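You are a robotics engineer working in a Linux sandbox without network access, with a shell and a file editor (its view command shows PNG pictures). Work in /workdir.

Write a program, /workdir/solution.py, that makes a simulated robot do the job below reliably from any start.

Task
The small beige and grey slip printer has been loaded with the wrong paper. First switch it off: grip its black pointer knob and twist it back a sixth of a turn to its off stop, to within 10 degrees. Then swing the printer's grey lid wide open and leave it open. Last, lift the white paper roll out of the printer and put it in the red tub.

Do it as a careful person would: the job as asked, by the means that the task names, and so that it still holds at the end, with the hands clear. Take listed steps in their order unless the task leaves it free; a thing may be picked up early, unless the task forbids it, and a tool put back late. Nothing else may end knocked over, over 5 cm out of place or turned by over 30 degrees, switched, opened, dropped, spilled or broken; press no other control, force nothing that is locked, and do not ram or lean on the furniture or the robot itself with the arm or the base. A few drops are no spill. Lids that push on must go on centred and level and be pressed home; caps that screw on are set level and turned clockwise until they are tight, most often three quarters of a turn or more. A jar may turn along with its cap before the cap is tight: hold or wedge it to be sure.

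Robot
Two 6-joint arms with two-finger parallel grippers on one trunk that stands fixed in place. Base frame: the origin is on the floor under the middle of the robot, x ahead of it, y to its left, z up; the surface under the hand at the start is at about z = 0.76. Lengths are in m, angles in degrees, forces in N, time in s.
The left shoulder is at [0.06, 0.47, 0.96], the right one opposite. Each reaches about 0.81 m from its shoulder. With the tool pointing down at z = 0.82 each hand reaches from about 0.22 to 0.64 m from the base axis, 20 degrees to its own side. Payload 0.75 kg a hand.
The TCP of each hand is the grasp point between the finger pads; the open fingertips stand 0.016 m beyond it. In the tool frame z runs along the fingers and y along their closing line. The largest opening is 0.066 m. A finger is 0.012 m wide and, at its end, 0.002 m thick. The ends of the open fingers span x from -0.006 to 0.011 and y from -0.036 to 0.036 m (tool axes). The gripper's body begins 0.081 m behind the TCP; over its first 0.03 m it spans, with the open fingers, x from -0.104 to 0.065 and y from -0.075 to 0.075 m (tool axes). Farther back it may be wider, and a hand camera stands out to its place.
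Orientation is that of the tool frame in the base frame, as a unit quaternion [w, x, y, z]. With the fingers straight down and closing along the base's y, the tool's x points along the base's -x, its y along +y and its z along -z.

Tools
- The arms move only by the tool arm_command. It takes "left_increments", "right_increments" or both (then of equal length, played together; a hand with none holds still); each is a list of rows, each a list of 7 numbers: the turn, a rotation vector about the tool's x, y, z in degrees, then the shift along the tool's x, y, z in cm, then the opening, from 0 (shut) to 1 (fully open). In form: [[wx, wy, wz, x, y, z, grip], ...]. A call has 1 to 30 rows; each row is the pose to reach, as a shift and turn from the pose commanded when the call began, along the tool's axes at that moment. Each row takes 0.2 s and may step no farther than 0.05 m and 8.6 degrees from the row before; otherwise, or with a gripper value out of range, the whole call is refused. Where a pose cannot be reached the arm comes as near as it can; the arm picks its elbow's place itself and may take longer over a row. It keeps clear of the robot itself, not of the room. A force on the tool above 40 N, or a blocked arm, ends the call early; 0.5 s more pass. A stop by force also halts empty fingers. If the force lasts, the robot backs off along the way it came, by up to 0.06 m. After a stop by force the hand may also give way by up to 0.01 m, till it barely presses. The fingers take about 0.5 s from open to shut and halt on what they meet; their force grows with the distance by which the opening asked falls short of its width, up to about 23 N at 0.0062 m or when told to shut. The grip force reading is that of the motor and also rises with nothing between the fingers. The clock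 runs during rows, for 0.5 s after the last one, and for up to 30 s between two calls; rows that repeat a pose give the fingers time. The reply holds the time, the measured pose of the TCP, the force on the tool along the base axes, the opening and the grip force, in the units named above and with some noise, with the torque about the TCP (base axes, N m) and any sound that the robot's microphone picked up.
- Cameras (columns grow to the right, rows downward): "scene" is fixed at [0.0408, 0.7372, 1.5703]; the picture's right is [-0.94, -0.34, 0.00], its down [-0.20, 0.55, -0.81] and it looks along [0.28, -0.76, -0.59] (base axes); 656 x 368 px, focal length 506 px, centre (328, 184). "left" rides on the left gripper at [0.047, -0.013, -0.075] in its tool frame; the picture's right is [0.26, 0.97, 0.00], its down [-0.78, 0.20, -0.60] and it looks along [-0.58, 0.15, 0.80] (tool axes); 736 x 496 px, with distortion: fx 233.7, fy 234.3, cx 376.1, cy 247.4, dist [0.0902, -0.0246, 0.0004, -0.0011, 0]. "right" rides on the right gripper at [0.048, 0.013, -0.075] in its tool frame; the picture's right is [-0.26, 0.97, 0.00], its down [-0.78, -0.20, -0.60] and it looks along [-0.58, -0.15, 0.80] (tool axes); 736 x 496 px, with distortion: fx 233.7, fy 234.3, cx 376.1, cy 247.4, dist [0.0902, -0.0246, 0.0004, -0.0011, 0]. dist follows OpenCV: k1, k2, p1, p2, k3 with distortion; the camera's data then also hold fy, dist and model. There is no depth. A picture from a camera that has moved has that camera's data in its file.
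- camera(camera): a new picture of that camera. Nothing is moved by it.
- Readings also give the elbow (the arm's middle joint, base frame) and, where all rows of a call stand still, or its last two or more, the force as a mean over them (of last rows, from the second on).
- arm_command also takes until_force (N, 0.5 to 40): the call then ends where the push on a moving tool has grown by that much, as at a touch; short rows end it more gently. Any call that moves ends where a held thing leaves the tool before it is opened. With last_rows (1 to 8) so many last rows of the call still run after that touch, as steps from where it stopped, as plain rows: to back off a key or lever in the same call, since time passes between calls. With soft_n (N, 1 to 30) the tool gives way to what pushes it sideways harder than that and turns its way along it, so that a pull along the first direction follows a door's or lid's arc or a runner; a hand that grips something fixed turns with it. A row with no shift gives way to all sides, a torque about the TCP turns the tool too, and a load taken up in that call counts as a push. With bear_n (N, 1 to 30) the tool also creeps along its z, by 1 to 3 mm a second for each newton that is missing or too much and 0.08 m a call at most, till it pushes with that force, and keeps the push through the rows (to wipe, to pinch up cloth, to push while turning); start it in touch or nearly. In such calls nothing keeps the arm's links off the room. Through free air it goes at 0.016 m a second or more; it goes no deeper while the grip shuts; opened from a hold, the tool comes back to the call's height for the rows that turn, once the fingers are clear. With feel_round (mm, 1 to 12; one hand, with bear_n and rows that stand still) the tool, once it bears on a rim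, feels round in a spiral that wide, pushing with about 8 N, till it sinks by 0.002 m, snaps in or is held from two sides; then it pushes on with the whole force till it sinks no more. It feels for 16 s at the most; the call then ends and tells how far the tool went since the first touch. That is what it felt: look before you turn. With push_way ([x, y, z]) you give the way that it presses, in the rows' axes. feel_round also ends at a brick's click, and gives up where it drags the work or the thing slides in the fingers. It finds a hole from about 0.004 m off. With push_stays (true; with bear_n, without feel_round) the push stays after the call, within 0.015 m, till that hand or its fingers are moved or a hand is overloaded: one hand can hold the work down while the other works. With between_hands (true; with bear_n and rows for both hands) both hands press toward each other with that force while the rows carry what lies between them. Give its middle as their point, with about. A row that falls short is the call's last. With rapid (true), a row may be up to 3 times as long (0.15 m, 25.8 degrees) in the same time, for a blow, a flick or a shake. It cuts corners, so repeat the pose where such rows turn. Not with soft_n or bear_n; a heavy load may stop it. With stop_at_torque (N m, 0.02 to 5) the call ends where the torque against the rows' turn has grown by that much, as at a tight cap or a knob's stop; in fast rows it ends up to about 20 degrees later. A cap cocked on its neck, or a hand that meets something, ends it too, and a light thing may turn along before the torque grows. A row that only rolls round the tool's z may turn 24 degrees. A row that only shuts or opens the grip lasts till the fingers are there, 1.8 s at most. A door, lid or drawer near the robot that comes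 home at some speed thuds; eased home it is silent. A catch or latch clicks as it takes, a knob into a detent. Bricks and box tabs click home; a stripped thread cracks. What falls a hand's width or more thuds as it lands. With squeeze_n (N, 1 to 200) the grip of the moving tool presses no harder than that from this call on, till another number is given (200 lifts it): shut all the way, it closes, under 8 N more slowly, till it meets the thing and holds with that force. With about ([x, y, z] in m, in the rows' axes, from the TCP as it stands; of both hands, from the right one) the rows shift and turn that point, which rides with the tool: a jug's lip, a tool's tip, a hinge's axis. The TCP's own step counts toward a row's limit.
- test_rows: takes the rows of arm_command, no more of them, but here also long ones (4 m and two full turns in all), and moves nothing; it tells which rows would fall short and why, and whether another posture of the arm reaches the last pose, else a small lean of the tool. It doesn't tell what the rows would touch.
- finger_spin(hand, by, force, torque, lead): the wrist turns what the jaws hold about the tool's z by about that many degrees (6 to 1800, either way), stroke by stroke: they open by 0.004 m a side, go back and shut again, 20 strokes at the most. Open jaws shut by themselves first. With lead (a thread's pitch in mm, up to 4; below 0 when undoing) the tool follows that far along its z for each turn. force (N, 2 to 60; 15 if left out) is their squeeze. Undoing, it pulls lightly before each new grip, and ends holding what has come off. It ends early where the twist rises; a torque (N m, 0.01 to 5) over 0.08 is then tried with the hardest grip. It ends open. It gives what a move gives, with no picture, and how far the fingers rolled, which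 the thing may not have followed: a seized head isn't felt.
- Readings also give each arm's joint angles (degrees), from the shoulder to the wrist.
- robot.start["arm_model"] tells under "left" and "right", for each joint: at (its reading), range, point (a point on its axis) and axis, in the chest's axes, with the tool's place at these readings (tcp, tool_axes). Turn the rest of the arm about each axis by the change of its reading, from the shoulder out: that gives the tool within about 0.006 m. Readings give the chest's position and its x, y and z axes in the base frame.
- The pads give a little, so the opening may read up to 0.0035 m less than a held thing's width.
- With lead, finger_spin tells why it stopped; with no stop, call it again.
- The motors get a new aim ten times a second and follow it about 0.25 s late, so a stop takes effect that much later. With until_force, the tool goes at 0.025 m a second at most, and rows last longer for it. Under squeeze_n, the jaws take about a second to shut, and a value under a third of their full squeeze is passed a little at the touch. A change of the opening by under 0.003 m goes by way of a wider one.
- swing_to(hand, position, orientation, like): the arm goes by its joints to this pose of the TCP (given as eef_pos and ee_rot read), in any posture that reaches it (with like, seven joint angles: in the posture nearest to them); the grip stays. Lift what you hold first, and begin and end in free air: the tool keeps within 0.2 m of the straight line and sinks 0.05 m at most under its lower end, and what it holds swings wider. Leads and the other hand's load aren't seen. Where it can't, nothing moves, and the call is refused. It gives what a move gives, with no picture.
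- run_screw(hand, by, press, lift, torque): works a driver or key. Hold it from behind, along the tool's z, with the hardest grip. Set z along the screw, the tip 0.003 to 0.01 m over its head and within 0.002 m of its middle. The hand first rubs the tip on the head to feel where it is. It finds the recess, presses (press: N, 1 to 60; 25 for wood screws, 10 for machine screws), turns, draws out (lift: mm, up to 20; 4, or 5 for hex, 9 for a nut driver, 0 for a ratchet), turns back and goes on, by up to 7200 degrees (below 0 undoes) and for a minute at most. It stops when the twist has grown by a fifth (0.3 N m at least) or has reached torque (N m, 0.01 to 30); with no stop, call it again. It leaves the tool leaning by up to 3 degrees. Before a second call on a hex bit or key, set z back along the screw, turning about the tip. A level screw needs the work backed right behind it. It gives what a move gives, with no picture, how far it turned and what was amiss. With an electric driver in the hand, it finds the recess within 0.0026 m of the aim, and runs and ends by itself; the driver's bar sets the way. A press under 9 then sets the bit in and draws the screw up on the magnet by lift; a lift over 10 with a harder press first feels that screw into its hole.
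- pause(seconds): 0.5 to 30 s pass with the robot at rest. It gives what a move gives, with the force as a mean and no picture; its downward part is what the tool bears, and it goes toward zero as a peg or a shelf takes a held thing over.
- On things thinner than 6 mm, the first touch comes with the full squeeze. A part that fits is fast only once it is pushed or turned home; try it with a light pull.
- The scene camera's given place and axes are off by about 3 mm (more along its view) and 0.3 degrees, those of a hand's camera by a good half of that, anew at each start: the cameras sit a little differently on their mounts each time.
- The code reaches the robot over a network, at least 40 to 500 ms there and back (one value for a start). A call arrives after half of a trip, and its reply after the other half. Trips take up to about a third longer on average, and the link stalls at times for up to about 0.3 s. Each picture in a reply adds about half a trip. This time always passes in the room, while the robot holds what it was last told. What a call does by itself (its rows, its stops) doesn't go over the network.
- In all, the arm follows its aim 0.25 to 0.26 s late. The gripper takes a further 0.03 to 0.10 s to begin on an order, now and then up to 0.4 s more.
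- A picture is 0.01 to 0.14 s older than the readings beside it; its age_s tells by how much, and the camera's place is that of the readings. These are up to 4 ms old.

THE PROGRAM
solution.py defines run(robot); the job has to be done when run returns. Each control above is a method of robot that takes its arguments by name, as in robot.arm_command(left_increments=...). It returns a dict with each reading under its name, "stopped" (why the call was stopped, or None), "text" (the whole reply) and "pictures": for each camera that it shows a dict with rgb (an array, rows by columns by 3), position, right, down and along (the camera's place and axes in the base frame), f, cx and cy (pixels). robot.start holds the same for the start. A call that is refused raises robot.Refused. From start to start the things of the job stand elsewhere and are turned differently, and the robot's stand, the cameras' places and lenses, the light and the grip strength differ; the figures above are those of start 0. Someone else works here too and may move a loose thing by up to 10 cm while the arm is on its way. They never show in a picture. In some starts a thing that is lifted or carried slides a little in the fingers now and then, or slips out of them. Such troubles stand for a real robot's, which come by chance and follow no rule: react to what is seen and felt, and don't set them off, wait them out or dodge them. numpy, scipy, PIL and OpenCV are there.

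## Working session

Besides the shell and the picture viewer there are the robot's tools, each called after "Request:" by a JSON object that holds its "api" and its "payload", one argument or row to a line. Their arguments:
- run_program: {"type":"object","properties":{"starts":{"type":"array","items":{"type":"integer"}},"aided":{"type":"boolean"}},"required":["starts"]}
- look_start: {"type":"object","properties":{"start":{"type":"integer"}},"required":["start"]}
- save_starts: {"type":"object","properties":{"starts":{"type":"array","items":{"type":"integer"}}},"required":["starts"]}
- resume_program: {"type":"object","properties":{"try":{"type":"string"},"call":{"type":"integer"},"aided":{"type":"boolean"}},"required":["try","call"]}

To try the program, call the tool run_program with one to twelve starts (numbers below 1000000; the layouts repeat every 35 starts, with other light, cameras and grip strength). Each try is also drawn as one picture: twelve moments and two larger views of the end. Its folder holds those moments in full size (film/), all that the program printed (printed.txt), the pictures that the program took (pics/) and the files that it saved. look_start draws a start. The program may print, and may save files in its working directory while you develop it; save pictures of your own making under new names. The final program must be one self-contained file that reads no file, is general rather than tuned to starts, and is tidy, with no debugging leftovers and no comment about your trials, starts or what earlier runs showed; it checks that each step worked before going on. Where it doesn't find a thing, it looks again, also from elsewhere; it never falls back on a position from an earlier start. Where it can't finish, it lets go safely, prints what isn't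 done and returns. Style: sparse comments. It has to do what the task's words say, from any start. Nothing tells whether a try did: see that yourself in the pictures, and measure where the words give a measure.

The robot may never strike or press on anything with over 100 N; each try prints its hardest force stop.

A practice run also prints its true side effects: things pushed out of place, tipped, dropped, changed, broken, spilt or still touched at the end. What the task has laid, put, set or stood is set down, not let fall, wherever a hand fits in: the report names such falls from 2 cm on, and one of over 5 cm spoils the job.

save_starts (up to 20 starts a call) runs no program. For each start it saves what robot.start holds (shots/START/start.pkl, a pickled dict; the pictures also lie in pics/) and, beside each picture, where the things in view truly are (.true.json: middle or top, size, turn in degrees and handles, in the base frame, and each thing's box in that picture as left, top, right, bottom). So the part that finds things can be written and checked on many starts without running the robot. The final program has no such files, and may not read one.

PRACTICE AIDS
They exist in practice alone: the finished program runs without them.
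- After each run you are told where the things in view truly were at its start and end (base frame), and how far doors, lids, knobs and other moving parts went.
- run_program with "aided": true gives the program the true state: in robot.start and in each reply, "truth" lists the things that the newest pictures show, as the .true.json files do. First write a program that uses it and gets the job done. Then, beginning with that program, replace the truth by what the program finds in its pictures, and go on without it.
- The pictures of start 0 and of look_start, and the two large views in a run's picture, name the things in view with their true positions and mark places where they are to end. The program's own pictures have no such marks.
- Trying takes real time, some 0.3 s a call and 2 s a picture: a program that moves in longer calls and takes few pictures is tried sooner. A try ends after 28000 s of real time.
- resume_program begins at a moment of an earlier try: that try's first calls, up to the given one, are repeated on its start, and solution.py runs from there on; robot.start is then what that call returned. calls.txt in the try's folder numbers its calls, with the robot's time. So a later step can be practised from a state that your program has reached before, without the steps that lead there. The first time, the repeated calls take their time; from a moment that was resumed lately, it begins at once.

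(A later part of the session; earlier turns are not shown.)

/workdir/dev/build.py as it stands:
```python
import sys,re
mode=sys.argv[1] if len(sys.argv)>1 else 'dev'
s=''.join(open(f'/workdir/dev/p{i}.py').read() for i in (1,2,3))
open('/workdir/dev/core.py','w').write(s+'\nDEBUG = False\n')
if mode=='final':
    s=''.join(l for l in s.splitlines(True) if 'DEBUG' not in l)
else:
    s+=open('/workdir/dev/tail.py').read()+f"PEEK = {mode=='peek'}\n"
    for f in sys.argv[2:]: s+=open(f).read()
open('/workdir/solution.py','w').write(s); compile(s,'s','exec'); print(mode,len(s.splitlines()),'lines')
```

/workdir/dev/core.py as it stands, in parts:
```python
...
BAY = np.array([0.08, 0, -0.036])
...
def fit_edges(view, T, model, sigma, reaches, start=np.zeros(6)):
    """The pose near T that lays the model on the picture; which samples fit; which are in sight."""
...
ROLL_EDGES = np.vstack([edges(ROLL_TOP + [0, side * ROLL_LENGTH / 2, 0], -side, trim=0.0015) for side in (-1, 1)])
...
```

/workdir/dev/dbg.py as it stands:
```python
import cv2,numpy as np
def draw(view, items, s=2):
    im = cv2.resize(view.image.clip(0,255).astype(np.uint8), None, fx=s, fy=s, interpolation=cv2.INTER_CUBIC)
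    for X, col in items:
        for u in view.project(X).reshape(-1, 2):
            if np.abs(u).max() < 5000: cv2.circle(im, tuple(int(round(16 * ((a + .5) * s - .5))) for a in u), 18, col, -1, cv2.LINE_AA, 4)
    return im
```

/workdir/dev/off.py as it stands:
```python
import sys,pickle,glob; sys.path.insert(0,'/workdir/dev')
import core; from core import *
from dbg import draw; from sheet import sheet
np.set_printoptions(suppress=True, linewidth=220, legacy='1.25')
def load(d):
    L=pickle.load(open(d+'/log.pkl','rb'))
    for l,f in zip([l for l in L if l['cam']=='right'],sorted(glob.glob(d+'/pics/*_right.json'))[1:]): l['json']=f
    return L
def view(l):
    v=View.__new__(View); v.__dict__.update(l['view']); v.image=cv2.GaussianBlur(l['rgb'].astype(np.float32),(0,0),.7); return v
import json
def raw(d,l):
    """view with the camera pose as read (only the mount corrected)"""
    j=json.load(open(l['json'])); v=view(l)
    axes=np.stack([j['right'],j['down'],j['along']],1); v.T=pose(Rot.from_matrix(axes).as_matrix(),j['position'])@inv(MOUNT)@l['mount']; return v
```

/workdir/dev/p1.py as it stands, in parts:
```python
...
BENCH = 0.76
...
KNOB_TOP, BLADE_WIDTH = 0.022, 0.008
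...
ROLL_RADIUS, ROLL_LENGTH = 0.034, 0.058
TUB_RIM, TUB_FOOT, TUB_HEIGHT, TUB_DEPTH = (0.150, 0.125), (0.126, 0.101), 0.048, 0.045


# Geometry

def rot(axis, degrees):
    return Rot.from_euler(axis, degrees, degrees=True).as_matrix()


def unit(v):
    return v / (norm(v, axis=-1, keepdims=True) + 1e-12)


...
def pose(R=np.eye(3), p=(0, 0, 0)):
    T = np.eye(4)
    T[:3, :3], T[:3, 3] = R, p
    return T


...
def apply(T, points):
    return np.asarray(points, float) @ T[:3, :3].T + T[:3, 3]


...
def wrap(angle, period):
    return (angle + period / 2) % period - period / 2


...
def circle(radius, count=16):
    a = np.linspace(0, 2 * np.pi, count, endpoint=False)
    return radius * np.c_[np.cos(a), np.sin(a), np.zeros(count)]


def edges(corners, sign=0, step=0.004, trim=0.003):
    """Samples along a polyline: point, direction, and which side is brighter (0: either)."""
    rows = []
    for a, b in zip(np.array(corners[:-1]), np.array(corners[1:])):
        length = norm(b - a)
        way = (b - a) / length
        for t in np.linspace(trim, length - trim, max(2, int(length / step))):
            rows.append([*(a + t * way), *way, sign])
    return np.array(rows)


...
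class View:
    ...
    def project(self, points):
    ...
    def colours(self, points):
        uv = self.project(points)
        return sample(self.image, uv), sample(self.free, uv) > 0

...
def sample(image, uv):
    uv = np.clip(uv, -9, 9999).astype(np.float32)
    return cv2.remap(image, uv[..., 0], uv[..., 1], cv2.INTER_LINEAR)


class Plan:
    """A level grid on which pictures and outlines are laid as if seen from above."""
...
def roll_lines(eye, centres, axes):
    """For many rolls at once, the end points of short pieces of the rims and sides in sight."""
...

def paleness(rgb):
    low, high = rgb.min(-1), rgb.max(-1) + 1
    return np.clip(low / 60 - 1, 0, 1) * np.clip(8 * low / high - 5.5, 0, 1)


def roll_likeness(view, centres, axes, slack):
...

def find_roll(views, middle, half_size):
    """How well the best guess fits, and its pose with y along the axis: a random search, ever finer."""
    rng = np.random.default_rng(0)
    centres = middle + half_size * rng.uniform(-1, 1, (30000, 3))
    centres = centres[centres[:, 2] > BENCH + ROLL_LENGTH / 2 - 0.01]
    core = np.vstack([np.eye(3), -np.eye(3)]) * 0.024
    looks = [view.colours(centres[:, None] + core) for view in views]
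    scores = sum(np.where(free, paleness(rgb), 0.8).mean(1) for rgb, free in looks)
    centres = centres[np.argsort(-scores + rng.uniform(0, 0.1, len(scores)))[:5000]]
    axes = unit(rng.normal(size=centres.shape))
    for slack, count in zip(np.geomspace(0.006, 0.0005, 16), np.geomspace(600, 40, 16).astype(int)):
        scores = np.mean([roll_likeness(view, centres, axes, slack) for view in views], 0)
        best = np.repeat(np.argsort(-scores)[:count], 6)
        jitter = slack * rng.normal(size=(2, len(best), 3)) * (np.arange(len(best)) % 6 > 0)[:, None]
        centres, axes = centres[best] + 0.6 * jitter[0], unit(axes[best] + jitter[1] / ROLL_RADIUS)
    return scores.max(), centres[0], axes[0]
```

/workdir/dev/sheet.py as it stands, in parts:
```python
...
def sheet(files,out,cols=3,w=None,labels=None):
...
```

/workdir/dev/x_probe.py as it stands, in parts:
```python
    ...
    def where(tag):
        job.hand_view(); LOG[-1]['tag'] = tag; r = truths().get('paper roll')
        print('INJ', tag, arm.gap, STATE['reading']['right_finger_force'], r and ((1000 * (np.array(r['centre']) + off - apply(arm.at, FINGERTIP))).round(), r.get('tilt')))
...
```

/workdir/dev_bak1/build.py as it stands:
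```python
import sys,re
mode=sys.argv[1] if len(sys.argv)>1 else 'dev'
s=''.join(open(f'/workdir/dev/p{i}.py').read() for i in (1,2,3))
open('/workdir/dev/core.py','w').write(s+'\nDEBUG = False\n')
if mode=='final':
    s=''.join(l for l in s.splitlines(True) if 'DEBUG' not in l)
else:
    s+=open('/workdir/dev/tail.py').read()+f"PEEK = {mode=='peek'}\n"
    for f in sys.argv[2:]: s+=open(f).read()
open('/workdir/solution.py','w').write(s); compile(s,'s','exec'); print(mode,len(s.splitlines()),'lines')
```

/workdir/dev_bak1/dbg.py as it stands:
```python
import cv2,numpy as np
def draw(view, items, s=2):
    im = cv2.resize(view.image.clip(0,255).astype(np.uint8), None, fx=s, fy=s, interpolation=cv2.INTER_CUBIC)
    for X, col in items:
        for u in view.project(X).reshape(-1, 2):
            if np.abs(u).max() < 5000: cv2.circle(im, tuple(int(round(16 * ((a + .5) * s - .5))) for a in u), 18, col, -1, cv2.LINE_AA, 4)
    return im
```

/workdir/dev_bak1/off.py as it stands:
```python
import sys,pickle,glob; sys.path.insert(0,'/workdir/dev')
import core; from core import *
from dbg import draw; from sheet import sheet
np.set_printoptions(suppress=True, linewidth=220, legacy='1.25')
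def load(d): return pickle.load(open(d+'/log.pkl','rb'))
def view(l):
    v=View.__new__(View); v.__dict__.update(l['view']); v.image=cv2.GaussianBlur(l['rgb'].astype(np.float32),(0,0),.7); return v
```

```bash
cd /workdir/dev; python - <<'E'
s=open('p1.py').read()
a=s.index("def find_roll(views")
s=s[:a]+'''def find_roll(views, middle, half_size, sunk):
    """A roll in any resting pose, by an ever finer random search: its likeness, centre and axis."""
    def likeness(centres, axes, slack):
        sides = unit(np.cross(axes[:, None], np.cross(AROUND, axes[:, None])))
        ends = axes[:, None] * np.sign(axes @ AROUND.T)[..., None] * (ROLL_LENGTH / 2)
        skin = np.hstack([ROLL_RADIUS * sides + ends, ROLL_RADIUS * sides, ends])
        misfit = np.abs(sunk(centres[:, None] + skin).max(1)) - 0.007 - slack
        return np.mean([roll_likeness(view, centres, axes, slack) for view in views], 0) - 20 * misfit.clip(0)

    rng = np.random.default_rng(0)
    centres = np.c_[middle + rng.uniform(-half_size, half_size, (30000, 2)), BENCH + rng.uniform(0.025, 0.12, 30000)]
    cores = centres[:, None] + 0.023 * AROUND
    scores = sum(np.where(free, paleness(rgb), 0.8).mean(1) for rgb, free in (view.colours(cores) for view in views))
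    centres = centres[np.argsort((sunk(cores).max(1) > 0.002) - scores + rng.uniform(0, 0.3, len(scores)))[:4000]]
    axes = unit(rng.normal(size=centres.shape))
    for slack, count in zip(np.geomspace(0.005, 0.0007, 24), np.geomspace(1000, 10, 24).astype(int)):
        jitter = slack * rng.normal(size=(2, len(centres), 2 + 600 // len(centres), 3))
        jitter[:, :, 0] = 0
        centres, axes = centres[:, None] + 0.6 * jitter[0], unit(axes[:, None] + 1.5 * jitter[1] / ROLL_RADIUS)
        scores = likeness(centres.reshape(-1, 3), axes.reshape(-1, 3), slack).reshape(len(centres), -1)
        kept = np.argsort(-scores.max(1))[:count]
        centres, axes = centres[kept, scores.argmax(1)[kept]], axes[kept, scores.argmax(1)[kept]]
    return scores.max(), centres[0], axes[0]
'''
s=s.replace('''def paleness(rgb):''','''AROUND = unit(np.vstack([circle(1, 8), circle(1, 4) - [0, 0, 1], [(0, 0, 1), (0, 0, -1)]]))


def paleness(rgb):''')
s=s.replace('''def edges(corners''','''def depth_in(T, boxes, points):
    """How deep the points lie in the boxes, of which the first is a hollow in the others."""
    local = apply(inv(T), points)
    hollow, *solids = (np.minimum(local - low, high - local).min(-1) for low, high in boxes)
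    return np.minimum(np.max(solids, 0), -hollow)


def edges(corners''')
s=s.replace('''0.048, 0.045
''','''0.048, 0.045
# Bay, body, deck, knob, key and open lid.
PRINTER_BOXES = [((0.043, -0.04, -0.07), (0.125, 0.04, 1)), ((-0.03, -0.06, -1), (0.14, 0.06, -0.022)),
                 ((-0.03, -0.06, -1), (0.043, 0.06, 0)), ((-0.014, 0.016, -1), (0.014, 0.044, KNOB_TOP)),
                 ((-0.014, -0.044, -1), (0.014, -0.016, 0.008)), ((0.145, -0.06, -0.03), (0.19, 0.06, 0.07))]
TUB_BOXES = [((-0.064, -0.052, -TUB_DEPTH), (0.064, 0.052, 1)), ((-0.074, -0.062, -1), (0.074, 0.062, 0))]
''')
open('p1.py','w').write(s)
E
python build.py dev; cat > t10.py <<'E'
from off import *
import time
def mk(P,tub):
    return lambda p: np.max([depth_in(P,PRINTER_BOXES,p),depth_in(tub,TUB_BOXES,p),BENCH-p[...,2]],0)
if __name__=='__main__':
  for d in sorted(glob.glob('/workdir/runs/01[5689]*')):
    L=load(d); near=[l for l in L if l['tag']=='near']; far=[l for l in L if l['tag']=='far']; c=near[0]['c']
    tr=far[2]['truth']; tub=pose(rot('z',tr['rejects tub']['yaw']+90),np.r_[(tr['rejects tub']['centre']+c-tr['paper roll']['centre'])[:2],.808])
    for name,ls in (('3near',near[:3]),('2near',[near[0],near[2]]),('1near',near[1:2]),('far',far)):
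        vs=[view(l) for l in ls]; t=time.time()
        s,cc,ax=find_roll(vs,np.array([c[0]+.03,c[1]-.04]),.15,mk(ls[0]['printer'],tub))
        print(d[-11:],name,round(s,2),(1000*(cc-c)).round(),'yaw',round(wrap(np.degrees(np.arctan2(ax[1],ax[0])),180)),'elev',round(np.degrees(np.arcsin(abs(ax[2])))),near[1]['truth']['paper roll']['yaw'],near[1]['truth']['paper roll']['tilt'],round(time.time()-t,1),[roll_likeness(v,cc[None],ax[None],0).round(2)[0] for v in vs])
  l=load('/workdir/runs/012_start35')[-1]; v=view(l)
  ims=[]
  for z in (-.022,):
    pl=Plan(apply(l['printer'],[.08,0,z]),.08,.00025); im=v.colours(pl.points)[0].clip(0,255).astype(np.uint8).copy()
    for k in range(0,641,40): im[k,::4]=(255,0,0); im[::4,k]=(255,0,0)
    ims.append(im)
  sheet(ims,'v.png',1,641)
E
python t10.py
```

```text
dev 911 lines
015_start65 3near 0.75 [-1.  1.  6.] yaw 27 elev 89 -46.0 90 2.4 [0.66, 0.84, 0.72]
015_start65 2near 0.71 [-1.  1.  6.] yaw 20 elev 89 -46.0 90 1.9 [0.66, 0.72]
015_start65 1near 0.84 [ 0.  0. -0.] yaw -65 elev 89 -46.0 90 1.5 [0.84]
015_start65 far 0.55 [-2.  2.  7.] yaw -41 elev 88 -46.0 90 2.5 [0.45, 0.41, 0.77]
016_start60 3near 0.7 [-1.  1.  0.] yaw -89 elev 2 -90.0 10 2.9 [0.57, 0.85, 0.62]
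016_start60 2near 0.64 [-1.  1.  2.] yaw -90 elev 3 -90.0 10 2.0 [0.58, 0.62]
016_start60 1near 0.86 [-0.  0.  1.] yaw -89 elev 1 -90.0 10 1.8 [0.86]
016_start60 far 0.54 [-2.  2.  2.] yaw -89 elev 1 -90.0 10 2.5 [0.48, 0.28, 0.82]
018_start63 3near 0.62 [-1.  0. -0.] yaw -88 elev 57 -90.0 57 3.0 [0.66, 0.7, 0.48]
018_start63 2near 0.55 [-2.  0.  3.] yaw 90 elev 60 -90.0 57 1.9 [0.64, 0.46]
018_start63 1near 0.71 [-1. -1. -1.] yaw -89 elev 57 -90.0 57 1.4 [0.71]
018_start63 far 0.43 [16. 96. -9.] yaw 4 elev 44 -90.0 57 2.8 [0.49, 0.3, 0.5]
019_start67 3near 0.32 [ 17.  23. -18.] yaw -2 elev 30 -90.0 48 3.0 [0.24, 0.44, 0.19]
019_start67 2near 0.32 [-86.  -6.  39.] yaw 2 elev 5 -90.0 48 2.1 [0.26, 0.34]
019_start67 1near 0.47 [-87. -16.  45.] yaw 1 elev 4 -90.0 48 1.8 [0.45]
019_start67 far 0.38 [ 2. 23. -6.] yaw 2 elev 33 -90.0 48 2.5 [0.47, 0.39, 0.29]
```

View /workdir/dev/v.png

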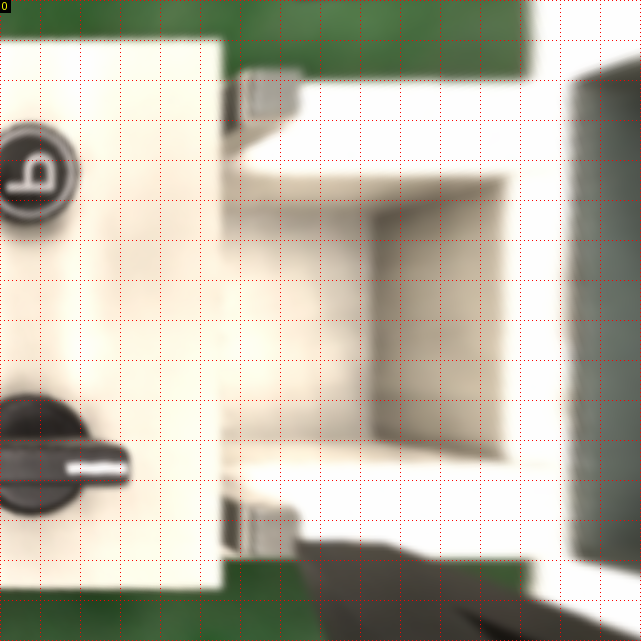

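```bash
cd /workdir/dev; python - <<'E'
s=open('p1.py').read()
s=s.replace("((0.043, -0.04, -0.07), (0.125, 0.04, 1))","((0.043, -0.036, -0.07), (0.126, 0.036, 1))")
open('p1.py','w').write(s)
E
python build.py dev; cat > t11.py <<'E'
from off import *
from t10 import mk
L=load('/workdir/runs/019_start67'); near=[l for l in L if l['tag']=='near']; c=near[0]['c']
ax=np.array([0,-np.cos(np.radians(48)),np.sin(np.radians(48))]); rng=np.random.default_rng(0); ims=[]
for l in near[:4]:
    v=view(l); cc,a=c,ax
    for sl in np.geomspace(.003,.0005,12):
        C=cc+sl*rng.normal(size=(200,3))*.6; A=unit(a+sl/.034*rng.normal(size=(200,3))); s=roll_likeness(v,C,A,sl); cc,a=C[s.argmax()],A[s.argmax()]
    p,q=roll_lines(v.T[:3,3],cc[None],a[None]); uv=(v.project(p)+v.project(q))/2; m=v.project(cc)
    rgb=sample(v.image,m+.9*(uv-m)); w=unit(v.project(q)-v.project(p))[...,::-1]*[-1.5,1.5]
    print(s.max().round(2),(1000*(cc-c)).round(),a.round(2),np.percentile(v.image,97,(0,1)).round(),'pale',paleness(rgb).mean().round(2),np.percentile(rgb.min(-1),[5,25,50]).round(),np.percentile(rgb.min(-1)/rgb.max(-1),[5,50]).round(2),np.percentile(norm(sample(v.image,uv+w)-sample(v.image,uv-w),axis=2),[10,25,50,75]).round())
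    ims.append(draw(v,[(p,(255,0,255))],2)[max(0,int(2*m[1])-170):int(2*m[1])+170,int(2*m[0])-170:int(2*m[0])+170])
sheet(ims,'v.png',4,340)
E
python t11.py
```

```text
dev 911 lines
0.27 [ 2.  1. -3.] [-0.03 -0.73  0.68] [219. 201. 185.] pale 0.83 [ 58. 122. 136.] [0.84 0.86] [10. 15. 36. 84.]
0.39 [-1.  1.  2.] [-0.07 -0.72  0.69] [227. 208. 193.] pale 0.89 [ 79. 123. 158.] [0.84 0.86] [11. 17. 51. 97.]
0.45 [-3.  3.  0.] [-0.06 -0.75  0.66] [233. 214. 199.] pale 0.89 [ 45. 130. 178.] [0.82 0.86] [ 10.  17.  39. 106.]
0.33 [ 1.  1. -4.] [ 0.02 -0.71  0.7 ] [248. 224. 210.] pale 0.84 [ 63. 201. 217.] [0.85 0.87] [  7.  22.  54. 166.]
```

```bash
cd /workdir/dev; python - <<'E'
s=open('p1.py').read()
a=s.index("def paleness(rgb):"); b=s.index("def find_roll(views")
s=s[:a]+'''class RollCues:
    """Where a picture is pale, and how far each pixel is from an edge, for every direction of edges."""

    def __init__(self, view):
        rgb = view.image / np.percentile(view.image, 98, axis=(0, 1))
        low, high = rgb.min(2), rgb.max(2) + 0.01
        self.view, self.pale = view, np.float32(np.clip(5 * low - 1.2, 0, 1) * np.clip(8 * low / high - 6, 0, 1))
        grey = cv2.GaussianBlur(view.image.min(2), (0, 0), 0.8)
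        gx, gy = (cv2.Sobel(grey, cv2.CV_32F, *order, scale=10) for order in ((1, 0), (0, 1)))
        edge = cv2.Canny(np.int16(gx), np.int16(gy), CANNY, 2 * CANNY, L2gradient=True) > 0
        way = np.degrees(np.arctan2(gx, -gy))
        self.distance = np.vstack([cv2.distanceTransform(np.uint8(~edge | (np.abs(wrap(way - a, 180)) > SPREAD)),
                                                         cv2.DIST_L2, 3) for a in range(0, 180, 10)])

    def paleness(self, uv):
        return np.where(sample(self.view.free, uv) > 0, sample(self.pale, uv), 0.8)

    def likeness(self, centres, axes, slack):
        view = self.view
        a, b = map(view.project, roll_lines(view.T[:3, 3], centres, axes))
        uv, middle, (du, dv) = (a + b) / 2, view.project(centres)[:, None], np.moveaxis(b - a, -1, 0)
        layer = np.round(np.degrees(np.arctan2(dv, du)) / 10) % 18
        distance = sample(self.distance, uv + layer[..., None] * [0, len(self.pale)])
        reach = 1 + slack * view.focal[0] / norm(centres.mean(0) - view.T[:3, 3])
        edge = np.where(sample(view.free, uv) > 0, 1 / (1 + (distance / reach) ** 2), 0.5)
        score = edge + self.paleness(middle + (0.92 - slack / ROLL_RADIUS) * (uv - middle)) - 1
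        return np.average(score, axis=1, weights=np.hypot(du, dv) + 1e-9)
CANNY, SPREAD = 80, 14


'''+s[b:]
s=s.replace("np.mean([roll_likeness(view, centres, axes, slack) for view in views], 0)","np.mean([cue.likeness(centres, axes, slack) for cue in cues], 0)")
s=s.replace("    rng = np.random.default_rng(0)\n","    rng, cues = np.random.default_rng(SEED), [RollCues(view) for view in views]\n")
s=s.replace("sum(np.where(free, paleness(rgb), 0.8).mean(1) for rgb, free in (view.colours(cores) for view in views))","sum(cue.paleness(cue.view.project(cores)).mean(1) for cue in cues)")
s=s.replace("CANNY, SPREAD = 80, 14","CANNY, SPREAD, SEED = 80, 14, 0")
open('p1.py','w').write(s)
s=open('t10.py').read()
s=s.replace("roll_likeness(v,cc","RollCues(v).likeness(cc")
s=s[:s.index("  l=load('/workdir/runs/012_start35')")]+'''
  ims=[]
  for d in sorted(glob.glob('/workdir/runs/01[5689]*')):
    l=[l for l in load(d) if l['tag']=='near'][1]; c=RollCues(view(l)); e=c.distance.reshape(18,496,736).min(0)==0
    im=np.dstack([c.pale*200]*3).astype(np.uint8); im[e]=(255,0,0); ims.append(im[:330,200:600])
  sheet(ims,'v.png',4,400)
'''
open('t10.py','w').write(s)
E
python build.py dev; python t10.py
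```

```text
dev 924 lines
015_start65 3near 0.84 [-1.  0.  4.] yaw -27 elev 89 -46.0 90 2.2 [0.67, 0.92, 0.71]
015_start65 2near 0.76 [-0.  1.  3.] yaw 19 elev 89 -46.0 90 1.9 [0.67, 0.66]
015_start65 1near 0.86 [10. -3.  4.] yaw -18 elev 64 -46.0 90 1.6 [0.76]
015_start65 far 0.6 [-3.  2.  7.] yaw 37 elev 88 -46.0 90 2.4 [0.4, 0.47, 0.69]
016_start60 3near 0.7 [-0. -0. -2.] yaw -89 elev 0 -90.0 10 2.3 [0.59, 0.75, 0.33]
016_start60 2near 0.65 [-1.  0.  1.] yaw -89 elev 1 -90.0 10 1.9 [0.64, 0.39]
016_start60 1near 0.87 [-1. -3.  3.] yaw 90 elev 6 -90.0 10 1.3 [0.77]
016_start60 far 0.49 [-1.  1.  2.] yaw -88 elev 1 -90.0 10 2.4 [0.49, -0.09, 0.74]
018_start63 3near 0.6 [  6.  -9. -33.] yaw 12 elev 66 -90.0 57 2.5 [0.45, 0.54, 0.5]
018_start63 2near 0.6 [-3.  0.  4.] yaw -85 elev 61 -90.0 57 2.0 [0.55, 0.44]
018_start63 1near 0.89 [-1. -0.  1.] yaw -88 elev 56 -90.0 57 1.4 [0.81]
018_start63 far 0.5 [ 23.  94. -17.] yaw 1 elev 44 -90.0 57 2.4 [0.53, 0.3, 0.56]
019_start67 3near 0.54 [-4.  2.  0.] yaw -89 elev 44 -90.0 48 2.5 [0.29, 0.5, 0.38]
019_start67 2near 0.54 [-5.  2.  1.] yaw 90 elev 44 -90.0 48 1.9 [0.21, 0.61]
019_start67 1near 0.71 [-3.  1. -2.] yaw -90 elev 43 -90.0 48 1.3 [0.58]
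019_start67 far 0.36 [-3. 13.  1.] yaw -3 elev 30 -90.0 48 2.4 [0.29, 0.38, 0.26]
```

View /workdir/dev/v.png

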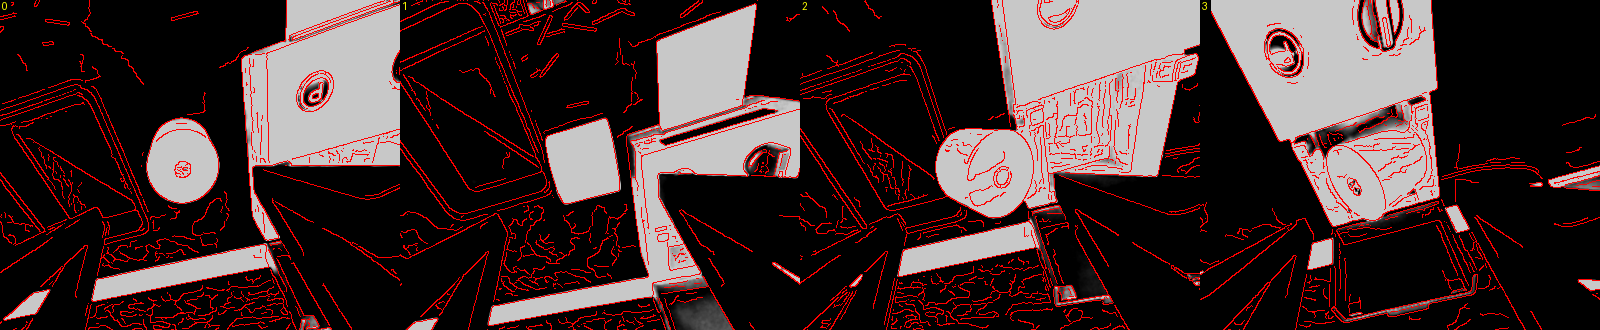

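```bash
cd /workdir/dev; cat > t12.py <<'E'
from off import *
for d in sorted(glob.glob('/workdir/runs/01[0124]*')):
    o=[]
    for l in load(d)[:30]:
        r=l['truth'].get('paper roll'); P=l['printer']
        if l['cam']!='right' or P is None or l['tag'] or l['gap']<.064 or not r or l['truth'].get('printer lid',{}).get('now',0)<90: continue
        v=view(l); e=apply(inv(P),v.T[:3,3])
        if abs(e[1])>.03 or e[2]>.18: continue
        T,g,s=fit_edges(v,P@pose(p=BAY),ROLL_EDGES,[1e-5,1e-5,.02,.0005,.005,.0005],(12,8,5,3,2))
        o.append(f"{'+' if abs(r['centre'][2]-.806)<.002 else '-'}{'H' if e[2]>.13 else 'L'}{g.sum()}/{s.sum()}")
    print(d[-11:],*o[:8],end=' ; ')
E
python t12.py
```

```text
/010_start0 +H28/28 +H28/28 +L17/28 -H6/28 -H7/28 -H7/28 ; 010_start12 ; 010_start14 ; /010_start2 +H28/28 +H28/28 +L14/28 -H9/28 ; 010_start29 +H28/28 +H28/28 +L14/28 -H8/28 ; /010_start5 +H28/28 +H28/28 +L16/28 -H11/28 -H11/28 -H9/28 -H8/28 ; /010_start6 +H28/28 +H28/28 +L20/28 -H11/28 -H4/28 -H7/28 -H10/28 -H8/28 ; /010_start7 +H28/28 +H28/28 +L14/28 -H7/28 ; 011_start12 +H28/28 +H28/28 +L23/28 +L20/28 -H3/28 ; 011_start14 +H28/28 +H28/28 +L14/28 -H7/28 ; 011_start23 +H28/28 +H28/28 +L15/28 -H7/28 ; /011_start6 +H28/28 +H28/28 +L14/28 +L14/28 -H11/28 ; /011_start8 +H28/28 +H28/28 +L24/28 +L18/28 -H5/28 ; /011_start9 +H28/28 +H28/28 +L15/28 +L14/28 -H8/28 ; 012_start35 +H28/28 +H28/28 +L18/28 -H6/28 ; 012_start45 +H28/28 +H28/28 +L14/28 +L14/28 -H9/28 ; 012_start46 +H28/28 +H28/28 +L19/28 +L14/28 -H9/28 ; 012_start48 +H28/28 +H28/28 +L16/28 -H9/28 ; 012_start50 +H28/28 +H28/28 +L16/28 +L15/28 -H10/28 ; 012_start52 +H28/28 +H28/28 +L14/28 +L14/28 -H8/28 ; 012_start53 +H28/28 +H28/28 +L14/28 +L14/28 -H7/28 ; 012_start55 ; 012_start56 +H28/28 +H28/28 +L15/28 +L15/28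 -H10/28 ; 012_start59 +H28/28 +H28/28 +L14/28 +L14/28 -H1/28 ; 012_start60 +H28/28 +H28/28 +L14/28 ; 012_start62 +H28/28 +H28/28 +L14/28 -H8/28 ; 014_start55 +H28/28 +H28/28 +L16/28 +L18/28 -H11/28 ; 014_start60 +H28/28 +H28/28 +L14/28 -H7/28 -H5/28 ; 014_start63 +H28/28 +H28/28 +L16/28 -H8/28 -L5/28 -L4/28 -H7/28 -L5/28 ; 014_start65 +H28/28 +H28/28 +L22/28 -H7/28 -H7/28 ; 014_start66 +H28/28 +H28/28 +L16/28 -H8/28 -H10/28 ; 014_start67 +H28/28 +H28/28 +L21/28 -H5/28 -H9/28 ; 
```

```bash
cd /workdir/dev; cat > t12.py <<'E'
from off import *
ims=[];R=[]
for d in sorted(glob.glob('/workdir/runs/01[24]*')):
    for l in load(d)[:20]:
        r=l['truth'].get('paper roll'); P=l['printer']
        if l['cam']!='right' or P is None or l['tag'] or l['gap']<.064 or not r or l['truth'].get('printer lid',{}).get('now',0)<90: continue
        v=view(l); e=apply(inv(P),v.T[:3,3])
        if abs(e[1])>.03 or e[2]>.13 or abs(r['centre'][2]-.806)>.002: continue
        T,g,s=fit_edges(v,P@pose(p=BAY),ROLL_EDGES,[1e-5,1e-5,.02,.0005,.005,.0005],(12,8,5,3,2))
        ims.append(draw(v,[(apply(T,ROLL_EDGES[g,:3]),(0,0,255)),(apply(T,ROLL_EDGES[~g,:3]),(255,0,0))],2)[50:560,420:1000])
        R.append([fit_edges(v,P@pose(p=BAY),ROLL_EDGES*[1,k/58,1,1,1,1,1],[1e-5,1e-5,.02,.0005,.005,.0005],(12,8,5,3,2))[1].sum() for k in (56,56.5,57,57.5,58,59)])
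        break
print(np.mean(R,0),np.min(R,0)); sheet(ims[1:4],'v.png',3,500)
E
python t12.py
```

```text
[13.88235294 13.88235294 13.94117647 13.94117647 16.05882353 23.        ] [12 12 13 13 14 22]
```

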